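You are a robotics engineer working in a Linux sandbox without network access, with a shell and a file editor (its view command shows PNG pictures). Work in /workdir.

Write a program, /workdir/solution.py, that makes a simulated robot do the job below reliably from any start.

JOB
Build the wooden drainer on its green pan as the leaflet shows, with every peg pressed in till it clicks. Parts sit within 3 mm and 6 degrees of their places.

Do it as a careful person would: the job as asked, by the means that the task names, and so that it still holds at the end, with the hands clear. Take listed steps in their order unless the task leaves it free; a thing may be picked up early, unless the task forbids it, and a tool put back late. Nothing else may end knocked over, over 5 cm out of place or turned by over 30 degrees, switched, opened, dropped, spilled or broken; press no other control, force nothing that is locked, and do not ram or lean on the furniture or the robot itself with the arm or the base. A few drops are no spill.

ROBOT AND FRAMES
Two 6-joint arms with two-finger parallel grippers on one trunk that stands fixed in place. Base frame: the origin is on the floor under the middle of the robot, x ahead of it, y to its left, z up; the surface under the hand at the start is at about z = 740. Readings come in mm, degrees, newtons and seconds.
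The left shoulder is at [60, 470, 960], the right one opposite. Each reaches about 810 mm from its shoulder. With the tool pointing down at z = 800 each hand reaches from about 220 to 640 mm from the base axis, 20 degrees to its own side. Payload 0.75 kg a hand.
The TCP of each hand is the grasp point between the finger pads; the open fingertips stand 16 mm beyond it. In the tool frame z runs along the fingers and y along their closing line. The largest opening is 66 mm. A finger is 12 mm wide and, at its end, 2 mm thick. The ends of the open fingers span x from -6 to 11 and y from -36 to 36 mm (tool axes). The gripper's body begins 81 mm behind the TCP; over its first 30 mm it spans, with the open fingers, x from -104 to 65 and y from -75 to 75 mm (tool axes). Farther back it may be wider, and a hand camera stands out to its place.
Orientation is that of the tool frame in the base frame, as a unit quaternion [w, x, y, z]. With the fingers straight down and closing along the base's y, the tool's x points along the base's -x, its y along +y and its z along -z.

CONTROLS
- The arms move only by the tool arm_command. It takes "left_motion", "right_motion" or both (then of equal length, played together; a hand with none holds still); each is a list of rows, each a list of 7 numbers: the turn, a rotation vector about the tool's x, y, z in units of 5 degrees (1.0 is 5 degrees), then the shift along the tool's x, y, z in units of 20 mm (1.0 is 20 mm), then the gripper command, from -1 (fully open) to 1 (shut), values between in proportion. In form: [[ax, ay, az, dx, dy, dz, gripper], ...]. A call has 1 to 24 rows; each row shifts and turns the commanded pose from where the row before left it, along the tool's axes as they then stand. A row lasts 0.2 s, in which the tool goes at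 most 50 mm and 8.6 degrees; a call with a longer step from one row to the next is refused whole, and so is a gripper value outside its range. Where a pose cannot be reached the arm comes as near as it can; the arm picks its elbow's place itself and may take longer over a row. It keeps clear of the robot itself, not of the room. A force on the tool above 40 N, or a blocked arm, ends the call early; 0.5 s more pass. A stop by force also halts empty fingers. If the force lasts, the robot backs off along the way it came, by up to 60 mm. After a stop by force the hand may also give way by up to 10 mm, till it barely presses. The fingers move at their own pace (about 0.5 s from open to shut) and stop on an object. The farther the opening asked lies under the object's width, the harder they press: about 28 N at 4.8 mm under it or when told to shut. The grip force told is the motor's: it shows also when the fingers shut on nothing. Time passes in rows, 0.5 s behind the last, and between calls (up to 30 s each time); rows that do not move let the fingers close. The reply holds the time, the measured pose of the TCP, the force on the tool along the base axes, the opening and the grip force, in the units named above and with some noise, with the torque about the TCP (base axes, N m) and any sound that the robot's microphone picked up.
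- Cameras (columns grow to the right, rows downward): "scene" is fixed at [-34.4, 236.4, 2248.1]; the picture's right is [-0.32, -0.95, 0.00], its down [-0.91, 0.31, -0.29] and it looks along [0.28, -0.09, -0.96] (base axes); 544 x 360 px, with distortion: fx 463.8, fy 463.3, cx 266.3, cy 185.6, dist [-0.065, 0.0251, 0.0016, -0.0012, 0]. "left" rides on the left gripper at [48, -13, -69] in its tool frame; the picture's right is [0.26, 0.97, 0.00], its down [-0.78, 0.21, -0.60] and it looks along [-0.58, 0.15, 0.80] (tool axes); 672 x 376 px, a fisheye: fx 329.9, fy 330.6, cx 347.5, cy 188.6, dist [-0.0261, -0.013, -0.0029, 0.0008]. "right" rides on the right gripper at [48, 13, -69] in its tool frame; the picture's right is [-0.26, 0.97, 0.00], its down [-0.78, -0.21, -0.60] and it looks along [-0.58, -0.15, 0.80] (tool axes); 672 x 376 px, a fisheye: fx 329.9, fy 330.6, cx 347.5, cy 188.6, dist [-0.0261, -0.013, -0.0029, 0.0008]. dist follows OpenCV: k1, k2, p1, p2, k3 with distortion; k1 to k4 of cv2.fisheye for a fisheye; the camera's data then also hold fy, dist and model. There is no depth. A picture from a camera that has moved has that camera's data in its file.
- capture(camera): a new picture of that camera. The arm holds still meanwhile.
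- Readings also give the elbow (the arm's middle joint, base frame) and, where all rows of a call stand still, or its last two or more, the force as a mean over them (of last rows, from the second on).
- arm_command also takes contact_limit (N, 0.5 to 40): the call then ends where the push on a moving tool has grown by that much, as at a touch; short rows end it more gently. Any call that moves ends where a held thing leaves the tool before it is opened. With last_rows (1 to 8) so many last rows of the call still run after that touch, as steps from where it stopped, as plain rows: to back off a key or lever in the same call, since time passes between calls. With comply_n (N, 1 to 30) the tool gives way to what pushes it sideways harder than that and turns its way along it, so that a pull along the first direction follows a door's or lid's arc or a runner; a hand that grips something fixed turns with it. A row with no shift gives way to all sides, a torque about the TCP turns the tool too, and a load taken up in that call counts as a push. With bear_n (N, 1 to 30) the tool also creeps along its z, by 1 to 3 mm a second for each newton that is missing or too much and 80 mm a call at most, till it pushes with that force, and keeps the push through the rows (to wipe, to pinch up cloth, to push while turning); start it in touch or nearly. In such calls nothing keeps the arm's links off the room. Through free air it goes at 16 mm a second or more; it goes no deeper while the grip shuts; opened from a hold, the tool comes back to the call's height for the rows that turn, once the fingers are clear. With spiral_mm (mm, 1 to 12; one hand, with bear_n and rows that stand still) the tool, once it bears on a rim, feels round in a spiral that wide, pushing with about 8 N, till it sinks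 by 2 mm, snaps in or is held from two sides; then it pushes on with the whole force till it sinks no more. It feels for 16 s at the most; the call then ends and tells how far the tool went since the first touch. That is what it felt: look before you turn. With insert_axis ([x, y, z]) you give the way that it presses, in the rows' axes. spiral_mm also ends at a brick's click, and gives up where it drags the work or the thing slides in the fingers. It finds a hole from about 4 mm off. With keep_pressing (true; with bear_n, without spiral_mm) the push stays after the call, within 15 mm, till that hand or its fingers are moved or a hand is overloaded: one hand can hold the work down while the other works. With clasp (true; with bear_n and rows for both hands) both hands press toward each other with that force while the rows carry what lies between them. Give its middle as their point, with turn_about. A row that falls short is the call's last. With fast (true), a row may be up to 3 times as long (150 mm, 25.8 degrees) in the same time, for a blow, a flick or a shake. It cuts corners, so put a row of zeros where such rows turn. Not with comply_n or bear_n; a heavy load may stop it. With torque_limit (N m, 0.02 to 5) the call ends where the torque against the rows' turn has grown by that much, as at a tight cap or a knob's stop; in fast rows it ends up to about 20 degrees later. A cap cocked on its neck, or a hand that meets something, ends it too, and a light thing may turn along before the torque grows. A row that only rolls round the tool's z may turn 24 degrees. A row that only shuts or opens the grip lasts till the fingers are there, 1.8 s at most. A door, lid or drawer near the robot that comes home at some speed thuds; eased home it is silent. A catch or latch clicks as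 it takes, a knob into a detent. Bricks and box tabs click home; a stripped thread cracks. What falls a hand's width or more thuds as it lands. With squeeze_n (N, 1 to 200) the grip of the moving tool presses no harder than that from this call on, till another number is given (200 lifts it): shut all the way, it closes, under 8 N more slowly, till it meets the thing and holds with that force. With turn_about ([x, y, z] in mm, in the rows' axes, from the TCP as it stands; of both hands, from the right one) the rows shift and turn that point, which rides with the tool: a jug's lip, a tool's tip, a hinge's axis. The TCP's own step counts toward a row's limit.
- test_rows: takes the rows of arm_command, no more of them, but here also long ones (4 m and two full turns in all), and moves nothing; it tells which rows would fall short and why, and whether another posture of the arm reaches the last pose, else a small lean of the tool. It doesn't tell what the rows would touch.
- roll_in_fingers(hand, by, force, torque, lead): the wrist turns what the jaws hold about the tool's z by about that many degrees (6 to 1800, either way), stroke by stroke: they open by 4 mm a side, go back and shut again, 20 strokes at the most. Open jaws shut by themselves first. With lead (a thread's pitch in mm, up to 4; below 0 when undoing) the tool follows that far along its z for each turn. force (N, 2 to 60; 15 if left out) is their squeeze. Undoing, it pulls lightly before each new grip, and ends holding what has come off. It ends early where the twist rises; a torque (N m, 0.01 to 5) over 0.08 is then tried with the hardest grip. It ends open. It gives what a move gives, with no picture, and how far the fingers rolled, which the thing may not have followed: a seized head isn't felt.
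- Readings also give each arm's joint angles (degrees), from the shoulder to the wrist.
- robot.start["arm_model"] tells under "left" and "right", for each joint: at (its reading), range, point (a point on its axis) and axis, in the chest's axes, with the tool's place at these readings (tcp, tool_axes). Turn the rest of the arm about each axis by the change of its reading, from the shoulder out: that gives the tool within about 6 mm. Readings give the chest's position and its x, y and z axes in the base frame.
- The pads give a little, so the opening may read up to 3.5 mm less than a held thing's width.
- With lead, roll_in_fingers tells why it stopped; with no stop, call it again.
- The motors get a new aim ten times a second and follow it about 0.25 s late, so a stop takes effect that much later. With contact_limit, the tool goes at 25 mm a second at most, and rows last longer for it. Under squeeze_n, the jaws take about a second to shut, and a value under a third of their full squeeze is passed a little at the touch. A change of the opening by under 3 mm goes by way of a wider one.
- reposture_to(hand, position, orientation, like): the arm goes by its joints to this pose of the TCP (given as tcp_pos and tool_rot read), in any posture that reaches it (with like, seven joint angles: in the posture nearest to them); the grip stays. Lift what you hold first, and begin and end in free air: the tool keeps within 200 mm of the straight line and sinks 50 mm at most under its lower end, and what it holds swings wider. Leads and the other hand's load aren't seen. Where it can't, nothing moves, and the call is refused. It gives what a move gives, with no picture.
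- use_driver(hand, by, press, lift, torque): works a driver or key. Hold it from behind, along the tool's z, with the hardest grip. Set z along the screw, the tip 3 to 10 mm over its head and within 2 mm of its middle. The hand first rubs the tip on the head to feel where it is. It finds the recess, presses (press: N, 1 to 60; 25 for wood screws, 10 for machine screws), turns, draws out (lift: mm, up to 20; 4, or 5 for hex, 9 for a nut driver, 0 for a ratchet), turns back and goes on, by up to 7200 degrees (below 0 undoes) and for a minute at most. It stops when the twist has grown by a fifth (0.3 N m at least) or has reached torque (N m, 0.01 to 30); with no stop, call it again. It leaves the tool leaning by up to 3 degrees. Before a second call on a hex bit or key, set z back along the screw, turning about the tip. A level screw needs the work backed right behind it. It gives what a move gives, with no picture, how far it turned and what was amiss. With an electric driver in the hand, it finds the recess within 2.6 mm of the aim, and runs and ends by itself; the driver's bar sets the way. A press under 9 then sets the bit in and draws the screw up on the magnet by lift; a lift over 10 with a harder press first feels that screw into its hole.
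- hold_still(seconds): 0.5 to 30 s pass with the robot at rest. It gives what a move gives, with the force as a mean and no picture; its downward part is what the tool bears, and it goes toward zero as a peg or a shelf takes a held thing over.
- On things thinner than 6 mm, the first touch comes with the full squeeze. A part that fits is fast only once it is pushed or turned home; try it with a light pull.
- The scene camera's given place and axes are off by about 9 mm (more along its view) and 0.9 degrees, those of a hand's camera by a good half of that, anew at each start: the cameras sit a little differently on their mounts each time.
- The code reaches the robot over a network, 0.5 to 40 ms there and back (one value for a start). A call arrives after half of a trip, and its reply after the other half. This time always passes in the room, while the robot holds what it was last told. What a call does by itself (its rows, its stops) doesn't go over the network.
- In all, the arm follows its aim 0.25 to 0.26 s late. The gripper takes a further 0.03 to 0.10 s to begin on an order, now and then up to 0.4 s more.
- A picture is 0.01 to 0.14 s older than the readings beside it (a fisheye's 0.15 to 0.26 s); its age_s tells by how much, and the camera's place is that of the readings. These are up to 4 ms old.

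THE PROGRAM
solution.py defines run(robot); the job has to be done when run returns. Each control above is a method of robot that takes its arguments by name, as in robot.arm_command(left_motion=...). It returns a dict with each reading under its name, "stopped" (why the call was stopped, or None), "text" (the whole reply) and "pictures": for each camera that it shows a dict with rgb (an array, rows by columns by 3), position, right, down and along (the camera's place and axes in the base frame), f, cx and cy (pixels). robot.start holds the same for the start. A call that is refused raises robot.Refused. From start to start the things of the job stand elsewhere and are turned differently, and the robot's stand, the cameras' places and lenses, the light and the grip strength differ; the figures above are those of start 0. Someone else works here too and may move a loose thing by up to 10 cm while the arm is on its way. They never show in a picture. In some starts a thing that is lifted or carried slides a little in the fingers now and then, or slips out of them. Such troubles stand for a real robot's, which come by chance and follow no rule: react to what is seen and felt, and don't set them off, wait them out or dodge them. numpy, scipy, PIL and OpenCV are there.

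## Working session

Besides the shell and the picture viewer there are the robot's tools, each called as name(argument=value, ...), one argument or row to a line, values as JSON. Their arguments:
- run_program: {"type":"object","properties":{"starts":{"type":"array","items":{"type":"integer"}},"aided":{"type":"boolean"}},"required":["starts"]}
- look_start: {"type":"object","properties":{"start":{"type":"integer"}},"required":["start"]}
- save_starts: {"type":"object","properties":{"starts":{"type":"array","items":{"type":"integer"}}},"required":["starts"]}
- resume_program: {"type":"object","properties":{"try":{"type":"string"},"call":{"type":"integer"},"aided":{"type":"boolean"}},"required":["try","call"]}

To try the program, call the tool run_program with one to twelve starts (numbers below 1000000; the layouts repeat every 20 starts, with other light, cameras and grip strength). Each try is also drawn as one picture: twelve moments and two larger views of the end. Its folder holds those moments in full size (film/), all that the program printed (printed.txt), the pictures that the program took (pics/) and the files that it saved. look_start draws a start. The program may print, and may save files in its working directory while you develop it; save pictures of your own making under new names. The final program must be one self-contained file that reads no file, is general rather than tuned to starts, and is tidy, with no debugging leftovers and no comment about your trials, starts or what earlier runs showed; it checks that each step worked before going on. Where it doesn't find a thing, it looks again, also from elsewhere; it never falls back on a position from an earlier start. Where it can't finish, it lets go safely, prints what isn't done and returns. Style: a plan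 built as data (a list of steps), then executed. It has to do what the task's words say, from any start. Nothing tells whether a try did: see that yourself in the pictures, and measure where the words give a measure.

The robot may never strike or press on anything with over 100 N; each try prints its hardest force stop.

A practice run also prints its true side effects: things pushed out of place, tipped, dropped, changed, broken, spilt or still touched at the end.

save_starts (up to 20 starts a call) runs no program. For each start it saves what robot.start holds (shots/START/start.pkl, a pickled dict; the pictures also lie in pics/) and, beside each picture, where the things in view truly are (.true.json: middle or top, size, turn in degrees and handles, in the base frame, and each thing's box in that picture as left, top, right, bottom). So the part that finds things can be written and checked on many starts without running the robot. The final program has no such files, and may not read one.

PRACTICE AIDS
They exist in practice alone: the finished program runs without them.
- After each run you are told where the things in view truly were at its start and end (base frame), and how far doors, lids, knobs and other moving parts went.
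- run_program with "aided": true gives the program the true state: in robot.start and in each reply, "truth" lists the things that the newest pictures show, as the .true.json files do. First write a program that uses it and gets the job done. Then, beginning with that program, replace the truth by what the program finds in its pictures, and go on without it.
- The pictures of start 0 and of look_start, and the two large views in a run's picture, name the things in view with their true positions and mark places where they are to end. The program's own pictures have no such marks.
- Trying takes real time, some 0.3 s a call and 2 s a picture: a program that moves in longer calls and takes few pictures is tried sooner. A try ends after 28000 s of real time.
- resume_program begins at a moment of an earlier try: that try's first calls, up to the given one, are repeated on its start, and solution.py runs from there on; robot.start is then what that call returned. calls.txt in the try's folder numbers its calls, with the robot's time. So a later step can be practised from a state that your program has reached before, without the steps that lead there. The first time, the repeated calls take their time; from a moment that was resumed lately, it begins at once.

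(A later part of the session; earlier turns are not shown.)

```bash
cd /workdir && cat src/h_grasps.py src/i_planner.py src/j_looking.py dev/x_s.py
```

```text
# ---------------------------------------------------------------- grasps
# A hold is the thing's pose in the tool's frame. With drop, the fingers cannot
# follow the thing all the way home and let it slide the last millimetres.

Grasp = namedtuple("Grasp", "hold width cost drop")


def symmetries(shape):
    return pose(rz(np.arange(0, 360, 15 if shape.round else 180)))


def pinches(point, inward, closing, width, tilts, cost=0.0, drop=0.0):
    """Grasps at a point of the thing, with the tool leaning about its closing line by each of the tilts."""
    upright = np.column_stack([np.cross(closing, inward), closing, inward])
    return [Grasp(inverse(pose(upright @ ry(tilt), point) @ at(*-PINCH)), width, cost, drop) for tilt in tilts]


def grasps(shape):
    """The ways to hold a thing, leaving out those that its symmetries give."""
    x, y, z = shape.half
    tilts, found = (0, -8, 8, -16, 16, -24, 24, -32, 32, -40, 40, -50, 50, -62, 62, -75, 75), []
    if shape.round:
        found += pinches((0, 0, z - 14), -EZ, EY, 2 * y, range(-45, 46, 5))
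        for height in (z - 14, 0, 14 - z):
            found += pinches((0, 0, height), -EZ, EY, 2 * y, (-115, -90, -65, 65, 90, 115), 1.0)
    elif shape is POT:
        for offset in (0, -25, 25, -42, 42):
            found += pinches((offset, 0, z - 14), -EZ, EY, 2 * y, tilts, abs(offset) / 30)
        for side in (-1, 1):
            found += pinches((side * (x - POT_WALL / 2), 0, z - 14), -EZ, EX, POT_WALL, tilts[:9], 2.5)
    elif shape is DIVIDER:
        for offset in (0, -12, 12):
            found += pinches((offset, 0, z - 12), -EZ, EY, 2 * y, tilts, abs(offset) / 20, 5.0)
            found += pinches((1.3 * offset, 0, z - 26), -EZ, EY, 2 * y, tilts, 1.5, 19.0)
        found += pinches((0, 0, z - 19), -EZ, EX, 2 * x, tilts, 2.0, 12.0)
    else:
        offsets = (-31, 31, -80, 80) if shape is BEARER else (-18, 18, -50, 50, -72, 72)
        for offset, side in itertools.product(offsets, (-1, 1)):
            cost = (offset / 45) ** 2
            found += pinches((offset, 0, side * (16 - z)), -side * EZ, EY, 2 * y, tilts, cost)
            found += pinches((offset, 15.5 - y, 0), -EY, side * EZ, 2 * z, tilts, cost)
    return found


def relay_grasps(shape):
    """Grasps from below and from the side, which leave the top free for the other hand."""
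    x, y, z = shape.half
    found = []
    for closing in (EY, -EY):
        found += pinches((x / 2 if x > 40 else 0, 0, 12 - z), EZ, closing, 2 * y, (0,))
        found += pinches((max(0, x - 14), 0, -2), -EX, closing, 2 * y, (0,))
    return found


# ---------------------------------------------------------------- clearance

def finger_points():
    points = []
    for z in np.r_[16, 12, np.arange(6, -61, -8)]:
        far, near, outer = -2 - 0.37 * (16 - z), 9 + 0.22 * (16 - z), 2 + 0.44 * (16 - z)
        points.append(lattice((far, 0, z), (near, outer, z), 10))
    return np.vstack(points)


FINGER_POINTS = finger_points()
BODY_POINTS = np.vstack([lattice(low, high, 22) for low, high in HAND_BOXES])
FOREARM_POINTS = np.outer(np.linspace(0, FOREARM, 9), EX)


def hand_points(opening):
    """Points of the hand in the tool's frame, and the room that each needs."""
    finger = FINGER_POINTS + EY * opening / 2
    points = np.vstack([finger, finger * (1, -1, 1), BODY_POINTS])
    return points, np.r_[np.ones(2 * len(finger)), np.full(len(BODY_POINTS), 8.0)]


def finger_boxes(tool, opening):
    return [box(tool, (-2 - 0.37 * back, side * opening / 2, 16 - back), (9 + 0.22 * back, side * (opening / 2 + 2 + 0.44 * back), front))
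            for back, front in ((12, 16), (30, 4), (52, -14), (76, -36)) for side in (-1, 1)]


def clearance(points, radii, boxes, enough=30.0):
    """For each set of points, the least room to spare from the boxes."""
    least = np.full(points.shape[:-1], enough)
    lowest = points[..., 2] - radii - enough
    for frame, half in boxes:
        near = lowest < frame[2, 3] + abs(frame[2, :3]) @ half
        if near.any():
            room = box_distance(half, apply(inverse(frame), points[near])) - np.broadcast_to(radii, near.shape)[near]
            least[near] = np.minimum(least[near], room)
    return least.min(-1)
# ---------------------------------------------------------------- planning

Option = namedtuple("Option", "cost arm grasp turned joints", defaults=(None, None))
Meeting = namedtuple("Meeting", "giver_joints grasp turned")
Way = namedtuple("Way", "cost start meetings place")
HANDOVER_COST = 1.5
BLIND_COST = 7.0
STAND_OFF = 60.0


def strain(joints):
    """How awkward a posture is; infinite beyond the joints' limits."""
    room = joint_room(joints)
    twist = (joints[..., 3] / 120) ** 2 + (joints[..., 5] / 220) ** 2
    return np.where(room < 0, np.inf, twist + np.maximum(0, 1 - room / 8) ** 2)


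class Planner:
    """Chooses grasps, meeting places and routes that keep clear of everything known."""

    def __init__(self, scene):
        self.scene = scene

    def room(self):
        """The table, the robot's trunk, the leaflet behind the pan and the wall at the table's left end."""
        boxes = [box(at(0, 0, TABLE), (0, -1000, -100), (1200, 1000, 0)), box(pose(), (-300, -300, 0), (60, 300, 1600))]
        if self.scene.stand.found and self.scene.pan.found:
            (x, y), middle = self.scene.stand.local[:2, 3], self.scene.pan.local[1, 3]
            boxes.append(box(pose(ry(30), (x + 230, middle, TABLE)), (0, -260, 0), (150, 260, 305)))
            boxes.append(box(at(x, y + 1037, TABLE), (-800, 0, 0), (800, 300, 1000)))
        return boxes

    def obstacles(self, ignore=(), arm=None):
        """Boxes of the room and the things, and of that arm if one is given."""
        boxes = self.room() + [box(thing.world(), *corners) for thing in self.scene.things
                               if thing.found and thing not in ignore for corners in thing.shape.bulk]
        if arm:
            boxes += hand_and_arm(arm)
        return boxes

    @staticmethod
    def room_at(arm, joints, opening, boxes, load=None):
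        _, fore, _, tool = arm.frames(joints)
        points, radii = hand_points(opening)
        if load:
            points = np.vstack([points, apply(load.local, lattice(-load.shape.half, load.shape.half, 12))])
            radii = np.pad(radii, (0, len(points) - len(radii)))
        points = np.concatenate([apply(tool, points), apply(fore, FOREARM_POINTS)], -2)
        return clearance(points, np.r_[radii, np.full(len(FOREARM_POINTS), 48.0)], boxes)

    @staticmethod
    def detours(arm, ends):
        """Waypoints between two postures: first ever farther above and behind the ends, then aside as well."""
        tools = arm.frames(ends)[-1]
        ways = np.stack([(EZ, EZ), unit((arm.base.local[:3, 3] - tools[:, :3, 3]) * (1, 1, 0)), -tools[:, :3, 2]], 1)
        retreats = [(0, 0, 0), (30, 0, 0), (0, 0, 70), (70, 10, 0), (10, 110, 20), (120, 40, 0), (110, 130, 0), (190, 70, 0)]
        backed = []
        for pair in np.array(sorted(itertools.product(retreats, retreats), key=np.sum)):
            backed.append(np.where(pair.any(1)[:, None], arm.solve(shifted(tools, (pair[:, None] @ ways)[:, 0])), ends))
        yield from backed
        random = np.random.default_rng(0)
        for reach in np.linspace(10, 40, 300):
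            first, last = backed[random.integers(40)]
            yield np.array([first, (first + last) / 2 + reach * random.normal(size=6), last])

    def route(self, arm, goal, opening):
        """A free joint path to the goal; close by its ends it may be as tight as they are."""
        boxes = self.obstacles([arm.load], self.scene.other(arm))
        ends = np.array([arm.joints, goal])
        end_room = self.room_at(arm, ends, opening, boxes, arm.load)
        for via in self.detours(arm, ends):
            path = joint_line(ends[0], *via.clip(JOINT_LOW, JOINT_HIGH), ends[1])
            travelled = norm((path[:, None] - ends) * (8, 8, 6, 2, 3, 1))
            needed = np.minimum(18, (end_room - 1.5 + 0.15 * travelled).min(1))
            if all((self.room_at(arm, path[k::4], opening, boxes, arm.load) > needed[k::4]).all() for k in (0, 2, 1, 3)):
                return path
        raise Trouble(f"the {arm.side} arm finds no free way")

    def vantage(self, arm, points, distance, slant, unlike=(), busy=()):
        """Joints from which the hand's camera sees the points, from about that far and that much aslant.

        It avoids the rays tried before, and the busy boxes. The answer is its cost, the joints and the ray.
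        """
        other, middle = self.scene.other(arm), points.mean(0)
        bearings, slants, rolls, distances = np.random.default_rng(0).uniform(
            (-130, -10, -180, 0.85 * distance), (130, 75, 180, distance + 220), (8000, 4)).T
        sights = rz(heading(middle - arm.base.local[:3, 3]) + bearings) @ ry(180 - slants) @ rz(rolls)
        rays = sights[:, :, 2]
        cameras = pose(sights @ rx(-11), middle - distances[:, None] * rays)
        joints = arm.solve(cameras @ inverse(arm.eye.local))
        costs = strain(joints) / 2 + ((slants - slant) / 30) ** 2 + ((distances - distance) / 90) ** 2 + (bearings * slants / 7000) ** 2
        for ray in unlike:
            costs += 3 * np.exp(-(angle_between(rays, ray) / 20) ** 2)
        boxes, best = self.obstacles([arm.load], other) + list(busy), (np.inf, None, None)
        order = np.flatnonzero(np.isfinite(costs))
        order = order[clearance(apply(arm.frames(joints[order])[-1], np.outer((-10, -100, -190), EZ)), 45, boxes) > 20]
        shown = arm.sight.shows(arm.sight.project(apply(inverse(cameras[order]), points)))
        screens = [(block(half), inverse(frame)) for frame, half in self.obstacles([other.load], other) if frame[2, 3] > TABLE + 35]
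        for cost, k, seen in sorted(zip(costs[order] + BLIND_COST * (1 - shown.mean(1)), order, shown)):
            if cost > best[0]:
                break
            if self.room_at(arm, joints[k], OPEN, boxes, arm.load) > 25:
                for screen, back in screens if busy else ():
                    seen = seen & ~screen.hides(apply(back, cameras[k, :3, 3]), apply(back, points))
                cost = costs[k] + BLIND_COST * (1 - seen.mean())
                best = min(best, (cost, joints[k], rays[k]), key=lambda offer: offer[0])
        return best

    def options(self, thing, where, arm, ways, lift, placing=False):
        """For each grasp, the easiest free posture that has the thing at this pose or a like one; best first."""
        turned = symmetries(thing.shape)
        boxes = self.obstacles([thing])
        tools = (where @ turned)[None] @ inverse(np.array([grasp.hold for grasp in ways]))[:, None]
        if placing:
            tools = shifted(tools, np.array([grasp.drop for grasp in ways])[:, None, None] * EZ)
        joints = arm.solve(shifted(tools[:, :, None], np.outer((0, lift / 2, lift), EZ)))
        lean = angle_between(tools[..., :3, 2], -EZ)
        costs = strain(joints).max(-1) + np.where(lean < 65, (lean / (22 if placing else 35)) ** 2, np.inf)
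        found = []
        for grasp, grasp_costs, postures in zip(ways, costs, joints):
            for k in np.argsort(grasp_costs)[:min(8, np.isfinite(grasp_costs).sum())]:
                room = self.room_at(arm, postures[k], min(OPEN, grasp.width + 6), boxes).min()
                if room > (-3 if arm.load else -1):
                    found.append(Option(grasp_costs[k] + grasp.cost / 2 + max(0, 2 - room) / 2, arm, grasp, turned[k], postures[k, 0]))
                    break
        return sorted(found, key=lambda option: option.cost)

    def best_way(self, thing, seat, lift):
        """The holds by which the thing gets to its seat most easily: their cost, the holds and the meetings between."""
        ways, arms, holder = grasps(thing.shape), self.scene.arms, self.scene.holder(thing)
        places = [option for arm in arms for option in self.options(thing, seat, arm, ways, lift, True)]
        if holder:
            starts = [Option(0.0, holder, holder.grasp._replace(hold=thing.local))]
            places += [option._replace(cost=option.cost / 2 - 1)
                       for option in self.options(thing, seat, holder, [starts[0].grasp], lift, True)]
        else:
            starts = [option for arm in arms for option in self.options(thing, thing.world(), arm, ways, 35)]
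        relays = {arm: [Option(0.0, arm, grasp) for grasp in relay_grasps(thing.shape)] for arm in arms}
        meetings, offers = {}, []
        for start, place in itertools.product(starts, places):
            counts = (1, 3) if start.arm is not place.arm else (0,) if start.grasp is place.grasp else (2, 4)
            offers += [(start.cost + place.cost + HANDOVER_COST * count, count, start, place) for count in counts]

        def meet(giver, taker):
            if (id(giver), id(taker)) not in meetings:
                meetings[id(giver), id(taker)] = self.meeting(thing, giver, taker)
            return meetings[id(giver), id(taker)]

        def link(giver, count, place):
            """The meetings of so many handovers that end with the placing hold."""
            for taker in [place] if count == 1 else relays[self.scene.other(giver.arm)]:
                rest = meet(giver, taker) and ([] if count == 1 else link(taker, count - 1, place))
                if rest is not None:
                    return [meet(giver, taker)] + rest
            return None

        for cost, count, start, place in sorted(offers, key=lambda offer: offer[0]):
            found = link(start, count, place) if count else []
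            if found is not None:
                return Way(cost, start, found, place)
        return None

    def meeting(self, thing, giver, taker):
        """Where the giver can hold the thing out, so that the taker gets its grasp."""
        turned, opening = symmetries(thing.shape), min(OPEN, taker.grasp.width + 14)
        takes = giver.grasp.hold @ turned @ inverse(taker.grasp.hold)
        apart = (norm(apply(takes, -90 * EZ) + 90 * EZ) > 100) & (norm(apply(takes, PINCH) - PINCH) > 17)
        turned, takes = turned[apart], takes[apart]
        if not len(takes):
            return None
        hand = [box(pose(), *corners) for corners in HAND_BOXES] + finger_boxes(pose(), giver.grasp.width + 6)
        points, radii = hand_points(opening)
        room = clearance(apply(takes, points), radii, hand)
        free = room > max(5, min(room.max(), 15) - 2)
        turned, takes = turned[free], takes[free]
        if not len(takes):
            return None
        random = np.random.default_rng(0)
        spots = random.uniform((-40, -120, TABLE + 130), (70, 120, TABLE + 290), (1500, 3)) + self.scene.stand.local[0, 3] * EX
        tools = pose(Rotation.random(len(spots), random).as_matrix(), spots) @ inverse(giver.grasp.hold)
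        approach = pose(position=np.outer((0, -STAND_OFF), EZ))
        giving = giver.arm.solve(tools[:, None] @ approach)
        costs = strain(giving).sum(-1) + (norm(giving[:, 0] - giver.arm.joints) / 200) ** 2 + (spots[:, 2] - TABLE) / 300
        best = np.argsort(costs)[:200]
        tools, giving = tools[best], giving[best]
        taking = taker.arm.solve(tools[:, None, None] @ takes[None, :, None] @ approach)
        costs = costs[best, None] + strain(taking).sum(-1)
        boxes = self.obstacles([thing])
        for i, k in zip(*np.unravel_index(np.argsort(costs, None)[:min(60, np.isfinite(costs).sum())], costs.shape)):
            limbs = arm_boxes(giver.arm.frames(giving[i, 0]))[:2]
            if (self.room_at(giver.arm, giving[i], OPEN, boxes).min() > 20
                    and self.room_at(taker.arm, taking[i, k], OPEN, boxes + limbs).min() > 20
                    and clearance(apply(tools[i] @ giver.grasp.hold, thing.shape.core()), 6, boxes) > 20):
                return Meeting(giving[i, 0], taker.grasp, turned[k])
        return None
# ---------------------------------------------------------------- moving and looking

PARKED = pose(DOWN, (150, 0, 80))


class Scout:
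    """Moves the arms through free air and finds the things with their cameras."""

    def __init__(self, scene, planner):
        self.scene, self.planner = scene, planner

    def park(self, arm):
        joints = joints_for(PARKED)
        if abs(arm.joints - joints).max() > 5:
            arm.follow(self.planner.route(arm, joints, arm.opening))

    def go(self, arm, joints, opening=None):
        """Moves the arm there, after the other one has made way unless it holds something."""
        if not self.scene.other(arm).load:
            self.park(self.scene.other(arm))
        if opening is not None:
            arm.opening = opening
        arm.follow(self.planner.route(arm, joints.clip(JOINT_LOW, JOINT_HIGH), max(arm.opening, arm.width)))

    def look_at(self, point, distance=290, arms=None, tried=None):
        """A view of the point by the hand that has it easiest, along another ray than the tried ones."""
        tried = [] if tried is None else tried
        points = point + np.vstack([rz(np.arange(0, 360, 30))[:, :, 0] * radius for radius in (25, 70, 115)])
        offers = [(*self.planner.vantage(arm, points, distance, 0, tried), arm) for arm in arms or self.scene.arms]
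        _, joints, ray, arm = min(offers, key=lambda offer: offer[0])
        if joints is None:
            return None
        tried.append(ray)
        self.go(arm, joints, None if arm.load else OPEN)
        return self.scene.capture(arm)

    def table(self):
        """The corners of the stretch of table on which things can lie."""
        if not self.scene.stand.found:
            return np.array([(220, -600), (800, 400)])
        return self.scene.stand.local[:2, 3] + np.array([(-135, -340), (330, 1030)])

    def hints(self, things):
        """Places worth a look: where the things were, where the overhead camera has them, then all the table."""
        yield from (thing.world()[:3, 3] for thing in things if thing.world()[:3, 3].any())
        for arm in self.scene.arms:
            self.park(arm)
        view, (low, high) = self.scene.capture(), self.table()
        for _ in range(2):
            for kind, fit in list(self.scene.sightings(view, [thing for thing in things if not thing.found], low, high))[:len(things) + 1]:
                if any(thing.shape.half[0] == kind.shape.half[0] and not thing.found for thing in things):
                    yield (view.eye.world() @ fit.placed)[:3, 3]
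        for x, y in itertools.product(np.arange(low[0] + 100, high[0], 200), np.arange(low[1] + 100, high[1], 200)):
            yield np.array([x, y, TABLE])

    def find(self, things):
        for spot in self.hints(things):
            tried = []
            for _ in range(2):
                missing = [thing for thing in things if not thing.found]
                view = self.look_at(np.r_[spot[:2], TABLE + 30], tried=tried)
                if view:
                    self.scene.detect(view, missing, *np.clip([spot[:2] - 130, spot[:2] + 130], *self.table()))
                if any(thing.found for thing in missing):
                    break
            if all(thing.found for thing in things):
                return
        raise Trouble("not found: " + ", ".join(thing.name for thing in things if not thing.found))

    def study(self, arm, thing, views):
        """Sees the thing from several sides, which also shows where the arm truly is."""
        tried = []
        for _ in range(views + 3):
            view = self.look_at(thing.world()[:3, 3] + 30 * EZ, 270, [arm], tried)
            views -= bool(view and self.scene.track(view, thing))
            if not views:
                return
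        raise Trouble(f"the {arm.side} hand does not see the {thing.name}")

    def survey(self):
        scene = self.scene
        self.find([scene.stand])
        self.study(scene.right, scene.stand, 2)
        self.find([scene.pan])
        self.study(scene.left, scene.pan, 3)
        self.study(scene.right, scene.pan, 2)
        self.find([scene.pot])
        self.find(scene.bars)
def experiment(robot):
    S=Scene(robot);W=Worker(S,Planner(S));W.survey()
    g,p1,p2,b1,b2=S.bars;pegs=S.things[8:21]
    todo=[(b1,Seat(S.pan,pose(rz(90),(-130,0,10.5)))),(b2,Seat(S.pan,pose(rz(90),(60,0,10.5))))]+[(t,Seat(S.pan,at(-35,y,17),[b1,b2])) for t,y in((p1,0),(g,62),(p2,-62))]
    todo+=[(t,Seat(r,at(x,0,12-HOLE_DEPTH+t.shape.half[2]))) for t,(r,x) in zip(pegs[10:]+pegs[:10],[(r,x) for r in(g,p1,p2) for x in r.shape.holes])]
    todo+=[(S.pot,Seat(S.pan,pose(rz(90),(133,0,40)))),(S.things[-1],Seat(S.pot,pose(rz(90),(0,0,10.5))))]
    for k,(t,seat) in enumerate(todo):
        log('STEP',k,t.name)
        for _ in range(8):
            if W.advance(t,seat): break
        S.left.grip(OPEN);pickle.dump(dump_state(S),open(f'state{DBG.n}.pkl','wb'))
```

```bash
cd /workdir && cat src/b_shapes.py src/c_view.py; cat dev/debug.py dev/fake.py dev/state.py dev/ed.py dev/brief.py dev/lg.sh
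```

```text
# ---------------------------------------------------------------- shapes

PEG_RADIUS, PEG_ROUND, PEG_CHAMFER = 6.0, 3.0, 1.5


class Shape:
    """A body as sampled edges, to match with pictures, and as solids, to hide things."""

    def __init__(self, name, size, tint=None):
        self.name, self.half, self.tint = name, np.array(size) / 2, tint
        self.boxes, self.round, self.holes, self.corner = [], False, (), 0.0
        self.samples, self.bulk = np.zeros((0, 8)), [(-self.half, self.half)]

    def path(self, corners, weight=1.0, dark=0.0, spacing=2.0):
        """Adds edges; with dark, their left side (seen from outside) is the darker one."""
        corners = np.asarray(corners, float)
        for a, b in zip(corners, corners[1:]):
            n = int(norm(b - a) / spacing + 0.77) or 1
            rows = np.zeros((n, 8))
            rows[:, :3] = a + np.outer((np.arange(n) + 0.5) / n, b - a)
            rows[:, 3:] = *(b - a) / n, weight, dark
            self.samples = np.vstack([self.samples, rows])

    def ring(self, x, y, z, radius, weight=1.0, dark=0.0):
        a = np.linspace(0, 2 * np.pi, 25)
        self.path(np.c_[x + radius * np.cos(a), y + radius * np.sin(a), z + 0 * a], weight, dark)

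    def outline(self, half_x, half_y, z, radius, weight=1.0):
        corners = []
        for k, (sx, sy) in enumerate([(1, 1), (-1, 1), (-1, -1), (1, -1)]):
            for a in np.linspace(k, k + 1, 4) * np.pi / 2:
                corners.append((sx * (half_x - radius) + radius * np.cos(a),
                                sy * (half_y - radius) + radius * np.sin(a), z))
        self.path(corners + corners[:1], weight)

    def prism(self, profile, y0, y1, weight=1.0):
        for y in (y0, y1):
            self.path([(x, y, z) for x, z in profile + profile[:1]], weight)
        for x, z in profile:
            self.path([(x, y0, z), (x, y1, z)], weight)

    def solid(self, low, high):
        self.boxes.append((np.minimum(low, high), np.maximum(low, high)))

    def rib(self, x, y, half_x, half_y, z0, z1, weight):
        self.solid((x - half_x, y - half_y, z0), (x + half_x, y + half_y, z1))
        profile = [(x - half_x, z0), (x + half_x, z0), (x + half_x, z1), (x - half_x, z1)]
        self.prism(profile, y - half_y, y + half_y, weight)

    def edges(self, eye):
        """Rows of point, tangent, weight and dark side, for a viewer at eye."""
        if self.round:
            return peg_outline(self.half[2], eye)
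        parts = [self.samples]
        for quarter in itertools.product((-1, 1), (-1, 1)) if self.corner else ():
            centre = (self.half[:2] - self.corner) * quarter
            rows = flanks(centre, self.corner, self.half[2] - 3, eye)
            parts.append(rows[((rows[:, :2] - centre) * quarter > 0).all(1)])
        return np.vstack(parts)

    def core(self):
        """Points inside the body."""
        boxes = self.boxes or [(-self.half * EZ, self.half * EZ)]
        return np.vstack([lattice(np.minimum(a + 3, (a + b) / 2), np.maximum(b - 3, (a + b) / 2), 15) for a, b in boxes])

    def hides(self, eye, points, slack=0.25):
        """Which of the points a viewer at eye cannot see for this body."""
        ray = points - eye
        per_mm = 1 / np.where(abs(ray) < 1e-9, 1e-9, ray)

        def meets(enter, leave):
            return (enter < leave) & (enter < 1) & (leave > 0)

        def meets_box(low, high):
            a, b = ((low - eye) * per_mm).T, ((high - eye) * per_mm).T
            return meets(np.maximum.reduce(list(np.minimum(a, b))), np.minimum.reduce(list(np.maximum(a, b))))

        hidden = np.zeros(len(points), bool)
        if not meets_box(-self.half, self.half).any():
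            return hidden
        for low, high in self.boxes:
            hidden |= meets_box(low + slack, high - slack)
        if self.round:
            square = (ray[:, :2] ** 2).sum(1) + 1e-9
            middle = -ray[:, :2] @ eye[:2] / square
            half = np.sqrt(np.maximum(middle ** 2 - (eye[:2] @ eye[:2] - (PEG_RADIUS - slack) ** 2) / square, 0))
            a, b = ((k * (self.half[2] - PEG_ROUND) - eye[2]) * per_mm[:, 2] for k in (-1, 1))
            hidden |= meets(np.maximum(middle - half, np.minimum(a, b)), np.minimum(middle + half, np.maximum(a, b)))
        return hidden


def flanks(centre, radius, half_length, eye):
    """The two lines where an upright cylinder curves out of sight, as edge samples."""
    aside = eye[:2] - centre
    graze = np.arccos(min(1.0, radius / (norm(aside) + 1e-9)))
    angles = np.repeat(np.arctan2(aside[1], aside[0]) + np.array([-graze, graze]), int(half_length))
    rows = np.tile([*centre, 0, 0, 0, 2, 1, 0.0], (len(angles), 1))
    rows[:, :2] += radius * np.c_[np.cos(angles), np.sin(angles)]
    rows[:, 2] = np.tile(np.linspace(1 - half_length, half_length - 1, int(half_length)), 2)
    return rows


def peg_outline(half_length, eye):
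    """The edges of a peg, rounded at its top and chamfered at its foot, as samples."""
    a = np.arange(24) * np.pi / 12
    outward, along = np.c_[np.cos(a), np.sin(a), 0 * a], np.c_[-np.sin(a), np.cos(a), 0 * a]
    centres = outward * (PEG_RADIUS - PEG_ROUND) + (half_length - PEG_ROUND) * EZ
    normals = unit(np.cross(along, centres - eye))
    normals *= np.sign((normals * outward).sum(1))[:, None]
    rings = [(centres + PEG_ROUND * normals, 2 * (normals[:, 2] > 0))]
    for face, inset in ((outward, PEG_CHAMFER * EZ), (-EZ, -PEG_CHAMFER * outward)):
        points = outward * PEG_RADIUS - half_length * EZ + inset
        facing = sum(((eye - points) * normal).sum(1) > 0 for normal in (face, outward - EZ))
        rings.append((points, np.choose(facing, (0, 2, 1))))
    return np.vstack([flanks((0, 0), PEG_RADIUS, half_length - PEG_ROUND, eye)]
                     + [np.c_[points, 1.4 * along, weights, 0 * a][weights > 0] for points, weights in rings])


# ---------------------------------------------------------------- the kit
# Each part has its origin in its middle, x along its length and z up as built.

TABLE, MAT = 740.0, 8.0
PAN_FLOOR = -2.5
BEARERS_X, POT_X, RAILS_X = (-130.0, 60.0), 133.0, -35.0
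RAIL_PITCH, BEARER_NOTCH, RAIL_NOTCH = 62.0, 10.0, 8.0
HOLE_DEPTH = 14.0
POT_WALL = 2.5

# Tints are ranges of log(red / blue) and of log(red * blue / green ** 2).
LIGHT_WOOD, DARK_WOOD = ((0.36, -0.2), (0.9, -0.04)), ((0.42, -0.02), (1.0, 0.15))
GREEN, CREAM = ((-0.4, -0.6), (0.2, -0.17)), ((-0.05, -0.12), (0.38, 0.05))


def pan_shape():
    shape = Shape("pan", (350, 204, 14), GREEN)
    shape.outline(174.2, 100.6, 6, 10.4)
    shape.outline(173.4, 100.4, -5, 10.4, 0.5)
    shape.solid((-171, -98, -7), (171, 98, PAN_FLOOR))
    for k in (-1, 1):
        shape.solid((k * 172, -97, -7), (k * 174, 97, 6))
        shape.solid((-170, k * 98.5, -7), (170, k * 100.5, 6))
        ribs = [(x, k * 90.75, 6, 1.2) for x in BEARERS_X] + [(POT_X, k * 57.8, 20, 1.2)]
        for j in (-1, 1):
            ribs += [(x + j * 11.8, k * 55, 1.2, 12) for x in BEARERS_X] + [(POT_X + j * 31, k * 34.3, 1.2, 12)]
        for rib in ribs:
            shape.rib(*rib, PAN_FLOOR, PAN_FLOOR + 6, 0.5)
    shape.bulk = [(-shape.half, (175, 102, PAN_FLOOR + 6))] + [(low, high) for low, high in shape.boxes if high[2] > 5]
    return shape


def bar_shape(name, size, tint, notches, notch_width, notch_depth, notch_side, holes=()):
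    shape = Shape(name, size, tint)
    x, y, z = shape.half * (1, 1, notch_side)
    bed = z - notch_side * notch_depth
    profile, ends = [(x, z), (x, -z), (-x, -z), (-x, z)], [-x]
    for middle in notches:
        a, b = middle - notch_width / 2, middle + notch_width / 2
        profile += [(a, z), (a, bed), (b, bed), (b, z)]
        ends += [a, b]
    shape.prism(profile, -y, y)
    shape.solid((-x, -y, -z), (x, y, bed))
    for a, b in zip(ends[::2], ends[1::2] + [x]):
        shape.solid((a, -y, -z), (b, y, z))
    shape.holes = holes
    for hole in holes:
        shape.ring(hole, 0, abs(z), 6.2, 2, 1)
    return shape


def pot_shape():
    shape = Shape("pot", (110, 56, 85), CREAM)
    x, y, z = shape.half
    shape.corner = 4.6
    shape.outline(x, y, z, shape.corner)
    shape.outline(x - POT_WALL, y - POT_WALL, z, 2, 0.7)
    shape.outline(x, y, 1.5 - z, shape.corner)
    shape.solid((2 - x, 2 - y, -z), (x - 2, y - 2, POT_WALL - z))
    for k in (-1, 1):
        shape.solid((k * (x - POT_WALL), 2 - y, -z), (k * (x - 0.5), y - 2, z - 0.5))
        shape.solid((2 - x, k * (y - POT_WALL), -z), (x - 2, k * (y - 0.5), z - 0.5))
    return shape


def divider_shape():
    shape = Shape("divider", (49, 4, 100), GREEN)
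    (x, y, z), radius = shape.half, 11.8
    arc = [(x - radius + radius * np.cos(a), z - radius + radius * np.sin(a)) for a in np.linspace(0, np.pi / 2, 5)]
    half = [(x, 14 - z)] + arc
    for face in (-y, y):
        shape.path([(u, face, v) for u, v in half] + [(-u, face, v) for u, v in half[::-1]])
    shape.solid((-x, -y, -z), (x, y, z - 7))
    shape.solid((-18, -y, -z), (18, y, z))
    return shape


def peg_shape(name, length, tint):
    shape = Shape(name, (2 * PEG_RADIUS, 2 * PEG_RADIUS, length), tint)
    shape.round = True
    return shape


def block(half, name="block"):
    shape = Shape(name, np.multiply(half, 2))
    shape.solid(-shape.half, shape.half)
    return shape


PAN, POT, DIVIDER, STAND = pan_shape(), pot_shape(), divider_shape(), block((70, 115, 14), "peg stand")
BEARER = bar_shape("bearer", (176, 18, 26), LIGHT_WOOD, (-RAIL_PITCH, 0, RAIL_PITCH), 21, BEARER_NOTCH, 1)
PLATE_RAIL = bar_shape("plate rail", (250, 20, 24), LIGHT_WOOD, (-95, 95), 19, RAIL_NOTCH, -1, (-72, -36, 0, 36, 72))
GLASS_RAIL = bar_shape("glass rail", (250, 20, 24), DARK_WOOD, (-95, 95), 19, RAIL_NOTCH, -1, (-72, 0, 72))
SHORT_PEG, TALL_PEG = peg_shape("short peg", 76, LIGHT_WOOD), peg_shape("tall peg", 125, DARK_WOOD)

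# How far above its place a part first meets what holds it.
ENTRY = {BEARER: 6.0, PLATE_RAIL: BEARER_NOTCH + RAIL_NOTCH, GLASS_RAIL: BEARER_NOTCH + RAIL_NOTCH,
         SHORT_PEG: HOLE_DEPTH, TALL_PEG: HOLE_DEPTH, POT: 6.0, DIVIDER: 2 * POT.half[2] - POT_WALL}

ON_STAND = ([(SHORT_PEG, at(x, 46 * k, SHORT_PEG.half[2])) for x in (-48, 0) for k in range(2, -3, -1)]
            + [(TALL_PEG, at(48, 46 * k, TALL_PEG.half[2])) for k in range(2, -1, -1)]
            + [(DIVIDER, pose(rz(-90), (157, 62, DIVIDER.half[2])))])
# ---------------------------------------------------------------- pictures

FINGER_HULLS = [
    [(9, 0, 16), (-1, 0, 15), (19, 5, -37), (18.5, 24.5, -35), (-19, 5, -34), (-19, 24, -34)],
    [(x, y, z) for x, z in ((17, -33), (21, -37), (26, -43), (27, -51), (22, -58), (4, -62)) for y in (6, 33)],
    [(x, y, z) for x, z in ((4, -34), (-19, -34), (-30, -66), (20, -66)) for y in (5, 40)],
]
BINS = 8


def camera_pose(data):
    u, _, v = np.linalg.svd(np.array([data["right"], data["down"], data["along"]], float).T)
    return pose(u @ v, data["position"])


class View:
    """One picture with its lens; eye is the frame of the camera that took it."""

    def __init__(self, eye, data):
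        self.eye, self.data = eye, data
        self.rgb = cv2.GaussianBlur(np.asarray(data["rgb"], np.float32), (0, 0), 0.7)
        self.height, self.width = self.rgb.shape[:2]
        self.clear = np.zeros((self.height, self.width), np.uint8)
        self.clear[3:-3, 3:-3] = 1
        self.fisheye = data.get("model") == "fisheye"
        if self.fisheye:
            v, u = np.mgrid[:self.height, :self.width]
            self.clear[np.hypot(u - data["cx"], v - data["cy"]) > data["f"]] = 0
        self.maps, self.blockers = {}, []

    def project(self, points):
        """Pixels of points given in the camera's frame."""
        x, y, z = points[..., 0], points[..., 1], points[..., 2]
        k = self.data["dist"]
        if self.fisheye:
            r = np.hypot(x, y) + 1e-9
            t = np.minimum(np.arctan2(r, z), 1.5)
            s = t * t
            scale = t * (1 + s * (k[0] + s * (k[1] + s * (k[2] + s * k[3])))) / r
            x, y = x * scale, y * scale
        else:
            x, y = x / z, y / z
            s = x * x + y * y
            scale = 1 + s * (k[0] + s * (k[1] + s * k[4]))
            x, y = (x * scale + 2 * k[2] * x * y + k[3] * (s + 2 * x * x),
                    y * scale + 2 * k[3] * x * y + k[2] * (s + 2 * y * y))
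        return np.stack([self.data["cx"] + self.data["f"] * x, self.data["cy"] + self.data["fy"] * y], -1)

    def pixels(self, uv):
        return (np.clip(uv[..., 1] + 0.5, 0, self.height - 1).astype(int),
                np.clip(uv[..., 0] + 0.5, 0, self.width - 1).astype(int))

    def shows(self, uv):
        return self.clear[self.pixels(uv)] > 0

    def colours(self, uv):
        uv = np.asarray(uv, np.float32)
        return cv2.remap(self.rgb, uv[..., 0], uv[..., 1], cv2.INTER_CUBIC, borderMode=cv2.BORDER_REPLICATE)

    def cover(self, corners, margin=4):
        """Marks the convex body with these corners (camera frame) as hiding what lies behind it."""
        share = np.linspace(0, 1, 5)[:, None, None, None]
        points = (corners[:, None] * share + corners[None] * (1 - share)).reshape(-1, 3)
        points = points[points[:, 2] > 0.15 * norm(points)]
        if len(points) > 2:
            hull = cv2.convexHull(np.round(self.project(points)).astype(np.int32))
            cv2.fillConvexPoly(self.clear, hull, 0)
            cv2.polylines(self.clear, [hull], True, 0, 2 * margin)

    def edge_map(self, reach):
        """For each edge direction, how clear an edge lies within about reach pixels."""
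        if 0 not in self.maps:
            gx, gy = (cv2.Scharr(self.rgb, -1, *d) / 32 for d in ((1, 0), (0, 1)))
            level = cv2.GaussianBlur(self.rgb.mean(2), (0, 0), 2)
            layers = []
            for a in np.arange(BINS) * np.pi / BINS:
                c, s = float(np.cos(a)), float(np.sin(a))
                along = np.zeros((7, 7), np.float32)
                for t in np.linspace(-2.5, 2.5, 11):
                    along[round(3 + t * c), round(3 - t * s)] += 1 / 11
                across = norm(cv2.filter2D(gx * c + gy * s, -1, along))
                layers.append(clarity(across - 0.7 * cv2.filter2D(norm(gy * c - gx * s), -1, along), level))
            self.maps[0] = np.array(layers) * self.clear
        if reach not in self.maps:
            disc = cv2.getStructuringElement(cv2.MORPH_ELLIPSE, (2 * reach - 1, 2 * reach - 1))
            layers = [cv2.GaussianBlur(cv2.dilate(m, disc), (0, 0), 0.6 * reach) for m in self.maps[0]]
            size = (8 * reach + 9,) * 2
            self.maps[reach] = np.array([m - 0.7 * cv2.blur(m, size) for m in layers]) * self.clear
        return self.maps[reach]

    def edges_near(self, uv, normals, dark, reach, most=4):
        """Offsets along the normals of the clearest edges, and how clear they are."""
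        steps = np.arange(-2 * reach - 2, 2 * reach + 3) / 2
        line = uv[:, None] + steps[None, :, None] * normals[:, None]
        aside = 1.5 * normals[:, None, ::-1] * (1, -1)
        one, middle, two = (self.colours(line + k * aside) for k in (-1, 0, 1))
        profile = (one + middle + two) / 3
        slope = profile[:, 2:] - profile[:, :-2]
        size = norm(slope)
        a, b, c = size[:, :-2], size[:, 1:-1], size[:, 2:]
        clear = clarity(b - 0.7 * norm(one - two)[:, 2:-2] / 3, profile[:, 2:-2].mean(2))
        clear *= (b > a) & (b >= c) & self.shows(line[:, 2:-2])
        clear *= slope[:, 1:-1].sum(2) * dark[:, None] <= 0
        clear *= np.minimum(1, 2 * b / (cv2.dilate(b, np.ones((1, 13), np.uint8)) + 1e-6)) ** 2
        offsets = steps[2:-2] + 0.25 * (a - c) / np.minimum(a - 2 * b + c, -1e-6)
        best = np.argsort(-clear, axis=1)[:, :most]
        clear = np.take_along_axis(clear, best, 1)
        return np.where(clear > 0, np.take_along_axis(offsets, best, 1), 0), clear


def clarity(slope, level):
    ratio = np.maximum(slope, 0) / (2.0 + 0.035 * level)
    return ratio ** 2 / (1 + ratio ** 2)


def direction_bins(normals):
    return np.round(np.arctan2(normals[..., 1], normals[..., 0]) * BINS / np.pi).astype(int) % BINS


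def match(offsets, clear, blur):
    """Weighs the candidate edges by their nearness: the mean offset and the trust in it."""
    odds = clear * np.exp(-0.5 * (offsets / blur) ** 2)
    total = odds.sum(1)
    return (odds * offsets).sum(1) / (total + 1e-9), total / (total + 0.15)
# ---- dev only
import pickle,time,os,traceback
np.set_printoptions(suppress=True,precision=2,linewidth=200)
exec(open('/workdir/dev/state.py').read())
class DBG: n=0;pic=0;t=0;scene=None;view=None;depth=0;f=None
def log(*a):
    if DBG.f is None: DBG.f=open('log.txt','w');os.makedirs('ov',exist_ok=True)
    print(f'[{DBG.n}]',*a,file=DBG.f,flush=True)
def flush_view():
    if DBG.view is not None:
        rec,k=DBG.view;DBG.view=None;pickle.dump((*rec,dump_state(DBG.scene)),open(f'ov/{k}.pkl','wb'))
class Spy:
    def __init__(s,r): s.r=r;s.start=r.start;s.Refused=r.Refused
    def __getattr__(s,name):
        def f(**k):
            flush_view();DBG.n+=1;r=getattr(s.r,name)(**k);DBG.last=r
            if 'time_s' in r:
                DBG.t=r['time_s']
                extra=[l for l in r['text'].split('\n') if not l.startswith(('left_','right_','chest','time_s','left joints','right joints'))]
                if extra: log('  say',' | '.join(extra)[:300])
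            return r
        return f
def _wrap(cls,name,fn):
    old=getattr(cls,name)
    if isinstance(vars(cls).get(name),staticmethod): old=(lambda o:lambda s,*a,**k:o(*a,**k))(old)
    setattr(cls,name,lambda *a,**k:fn(old,*a,**k))
def _init(old,s,r): DBG.scene=s;old(s,r)
_wrap(Scene,'__init__',_init)
def _cap(old,s,arm=None):
    v=old(s,arm);DBG.view=((dump_state(s),arm and arm.side,dict(v.data,rgb=None)),DBG.n);return v
_wrap(Scene,'capture',_cap)
def _fit(old,m,*a,**k): DBG.fit=old(m,*a,**k);return DBG.fit
_wrap(Matcher,'fit',_fit)
def _track(old,s,v,t,*a,**k):
    p,_,c=s.belief.relative(v.eye,t);r=old(s,v,t,*a,**k);f=DBG.fit;pv=t.pivot
    log('   trk','LRS'[[s.left.eye,s.right.eye,s.overhead].index(v.eye)],t.name,r,*([f'sc{f.score:.2f} n{f.seen:.0f} sh{f.share:.2f}',step_of(inverse(p@pv)@f.placed@pv).round(1)] if f else []));return r
_wrap(Scene,'track',_track)
def _sight(old,s,v,*a):
    for t,f in old(s,v,*a):
        W=v.eye.world()@f.placed;log('   saw',t.name,f'sc{f.score:.2f} sh{f.share:.2f}',W[:3,3].round(),round(heading(W[:3,0])),round(angle_between(W[:3,2],EZ)));yield t,f
_wrap(Scene,'sightings',_sight)
def _follow(old,a,path,pace=1.0,force=None,**k):
    q0=a.joints;c0=a.commanded;r=old(a,path,pace,force,**k);T,G=chain(a.joints)[-1],chain(path[-1])[-1]
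    log('   mov',a.side[0],a.tool.world()[:3,3].round(),'err',(T-G)[:3,3].round(1),f'{norm(turn_of(inverse(G)@T)):.1f}deg',*(['q',a.joints.round()] if abs(q0-a.joints).max()>15 else []),*(['F',np.array(force),r[a.side+'_contact_force']] if force is not None else []));return r
_wrap(Arm,'follow',_follow)
MOVES=[]
def _learn(old,l,*a): MOVES.append((l is DBG.scene.right.lag,DBG.n,*[np.array(x) for x in a],l.lead(a[0],a[2])));return old(l,*a)
_wrap(Lag,'learn',_learn)
def _tr(old,s,*a): log('TROUBLE',*a);old(s,*a)
_wrap(Trouble,'__init__',_tr)
def _nm(x):
    if isinstance(x,(list,)) and len(x)<9: return ','.join(map(_nm,x))
    return getattr(x,'name',None) or getattr(x,'side',None) or (f'{x:.1f}' if isinstance(x,(int,float)) else '')
def trace(cls,names):
    for n in names.split():
        if hasattr(cls,n):
            def f(old,s,*a,_n=n,**k):
                log(_n,*map(_nm,a),f't={DBG.t:.0f}');r=old(s,*a,**k)
                if isinstance(r,(bool,np.bool_,np.ndarray,float)): log(_n,'->',r)
                return r
            _wrap(cls,n,f)
trace(Scout,'find study');trace(Worker,'pick seize hand_over place aim sink wiggle press release check spot_for');trace(Seat,'miss')
_run=globals().get('run')
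def run(robot):
    t0=time.time()
    try: (globals().get('experiment') or _run)(Spy(robot))
    except BaseException: log(traceback.format_exc());print(traceback.format_exc()[-200:])
    pickle.dump(MOVES,open('moves.pkl','wb'))
    flush_view();print(f'calls {DBG.n} sim {DBG.t:.0f}s real {time.time()-t0:.0f}s cpu {time.process_time():.0f}s')
# perfect world without vision: tests logic and planning
exec(open('/workdir/dev/lib.py').read())
class Fake:
    class Refused(Exception): pass
    def __init__(s,n):
        s.n=n;s.start=pickle.load(open(f'/workdir/shots/{n}/start.pkl','rb'));s.T={};s.w={};s.hold={};s.calls=0;s.t=0;s.minroom=99
        for k in SHOULDERS:
            w,x,y,z=s.start[k+'_tool_rot'];s.T[k]=pose(Rotation.from_quat([x,y,z,w]).as_matrix(),s.start[k+'_tcp_pos']);s.w[k]=66;s.hold[k]=0
    def arm_command(s,**kw):
        s.calls+=1
        for k in SHOULDERS:
            for r in kw.get(k+'_motion',[]):
                assert norm(np.array(r[:3]))*5<8.6 and norm(np.array(r[3:6]))*20<50 and abs(r[6])<=1
                s.T[k]=s.T[k]@stepped(np.array(r[:6])*(5,5,5,20,20,20));o=(1-r[6])*33;s.w[k]=max(o,s.hold[k]);s.t+=.2
                s.minroom=min(s.minroom,joint_room(joints_for(shifted(s.T[k],-np.array(SHOULDERS[k])))))
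        s.t+=.5;r={'stopped':None,'text':'click','time_s':s.t}
        for k in SHOULDERS:
            r[k+'_tool_rot']=np.roll(Rotation.from_matrix(s.T[k][:3,:3]).as_quat(),1);r[k+'_tcp_pos']=s.T[k][:3,3];r[k+'_gripper_width']=s.w[k]
        return r
FRICTION[:]=1e-6
Lag.learn=lambda *a:pose()
def _cap(S,arm=None): S.robot.calls+=1;v=Obj();v.eye=arm.eye if arm else S.overhead;return v
Scene.capture=_cap;Scene.track=lambda *a,**k:True
def _survey(W):
    S=W.scene
    for n in('pan','peg stand','pot','bearer','plate rail','glass rail'):
        for t,(c,y,tl) in zip([t for t in S.things if t.name==n],true_of(S.robot.n,n)): t.local=pose(rz(y)@rx(90*(tl>45)),c)
    for t in S.things: t.found=True
    for a in S.arms: W.park(a)
Scout.survey=_survey
_sz=Worker.seize
def _seize(W,arm,thing,grasp,*a): W.scene.robot.hold[arm.side]=grasp.width;OUT.append(arm.side[0]);return _sz(W,arm,thing,grasp,*a)
Worker.seize=_seize
_rl=Worker.release
def _rel(W,arm,*a): OUT.append(f'{angle_between(arm.tool.world()[:3,2],-EZ):.0f} ');W.scene.robot.hold[arm.side]=0;return _rl(W,arm,*a)
Worker.release=_rel
OUT=[]
_vt=Planner.vantage
def _van(P,*a,**k): r=_vt(P,*a,**k);OUT.append(f'({r[0]:.0f})');return r
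Planner.vantage=_van
def _tr(s,*a): OUT.append(f'<{a[0]}>');Exception.__init__(s,*a)
Trouble.__init__=_tr
def log(*a): pass
def dump_state(S): return 0
class DBG: n=0
def job(n):
    import traceback,io,contextlib
    OUT.clear();r=Fake(n);t0=time.process_time();os.chdir('/tmp');b=io.StringIO()
    try:
        with contextlib.redirect_stdout(b): (globals().get('experiment') or run)(r)
    except Trouble: pass
    except Exception: OUT.append(traceback.format_exc(-1)[-300:])
    return f'{n} cpu{time.process_time()-t0:.0f} t{r.t:.0f} c{r.calls} room{r.minroom:.0f} '+''.join(OUT)[:900]
if __name__=='__main__':
    from multiprocessing import Pool
    A=sys.argv[1:]
    if A and not A[0].isdigit(): exec(open(f'/workdir/dev/{A.pop(0)}.py').read())
    print('\n'.join(Pool(2).map(job,list(map(int,A)) or range(20),1)))
def dump_state(S):
    F=S.belief.frames
    def enc(o): return {k:(('F',F.index(v)) if isinstance(v,Frame) else ('G',*v) if isinstance(v,Grasp) else v) for k,v in vars(o).items() if k not in('belief','robot','shape','lag','heard','sight')}
    return dict(cov=S.belief.cov[np.triu_indices(len(S.belief.cov))],frames=[enc(f) for f in F],arms=[enc(a) for a in S.arms],lags=[enc(a.lag) for a in S.arms])
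def load_state(S,d):
    F=S.belief.frames;c=d['cov']
    if c.ndim==1: c=np.zeros_like(S.belief.cov);c[np.triu_indices(len(c))]=d['cov'];c=c+np.triu(c,1).T
    S.belief.cov=c.copy()
    for o,e in zip(F+S.arms+[a.lag for a in S.arms],d['frames']+d['arms']+d['lags']):
        for k,v in e.items(): setattr(o,k,F[v[1]] if type(v) is tuple and v[:1]==('F',) else Grasp(*v[1:]) if type(v) is tuple and v[:1]==('G',) else v)
def sub(f,a,b):
    import glob
    f=glob.glob(f'/workdir/src/{f}_*.py')[0] if len(f)==1 else f
    s=open(f).read();assert s.count(a)==1,(f,s.count(a),a);open(f,'w').write(s.replace(a,b))
def redef(f,name,text):
    """replace a whole def (method or function) by text"""
    import glob,ast
    f=glob.glob(f'/workdir/src/{f}_*.py')[0];s=open(f).read();L=s.split('\n')
    ns=[n for n in ast.walk(ast.parse(s)) if isinstance(n,ast.FunctionDef) and n.name==name];assert len(ns)==1,(name,len(ns));n=ns[0]
    a=min([n.lineno]+[d.lineno for d in n.decorator_list])-1
    new=text.strip('\n').split('\n') if text else []
    L[a:n.end_lineno+(0 if text else 1+(n.col_offset==0))]=new;open(f,'w').write('\n'.join(L))
def _soft(f):
    def g(*a):
        try: f(*a)
        except AssertionError as e:
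            import pickle;pickle.dump(a,open('/tmp/failed_edit.pkl','wb'));print('EDIT FAILED',str(e)[:200])
    return g
sub,redef=_soft(sub),_soft(redef)
import sys,re,glob
d=glob.glob(f'/workdir/runs/{sys.argv[1]}*')[0];o='';last=''
for l in open(d+'/log.txt'):
    m=re.match(r'\[(\d+)\] +(\S+) ?(.*)',l)
    if not m: continue
    n,k,r=m.groups()
    if k=='STEP': o+=f'\n[{n}] {r}: '
    elif k=='seize': o+=r[0].upper()
    elif k=='aim': o+=f' aim[{n}]';last=k
    elif k=='sink' and not r.startswith('->'): o+=' s'+r.split()[1][:-2]+':';last=k
    elif k in('wiggle',): o+='w'
    elif k=='release': o+=' rel';last=k
    elif k=='miss' and r.startswith('->'):
        v=[float(x) for x in r[4:-1].split()]
        o+='.' if last=='aim' else f'{v[5]:.1f},' if last=='sink' else '('+' '.join(f'{x:.1f}' for x in v)+')'
    elif k=='say': o+=f'<{r[:70]}>'
    elif k=='TROUBLE': o+=f' !{r}'
    elif k=='trk' and ' True' not in r: o+='?' if 'None' in r else 'X'
print(o)
awk -v a=$2 -v b=$3 '{n=substr($1,2)+0} n>=a&&n<=b' /workdir/runs/$1*/log.txt | grep -v -E "miss [a-z]|sink ->" | grep -E "${4:-.}" | sed -E 's/ +/ /g; s/\[ /[/g; s/ \]/]/g; s/\. / /g; s/\.\]/]/g; s/ True//; s/([^0-9])0\./\1./g' | cut -c1-150
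```

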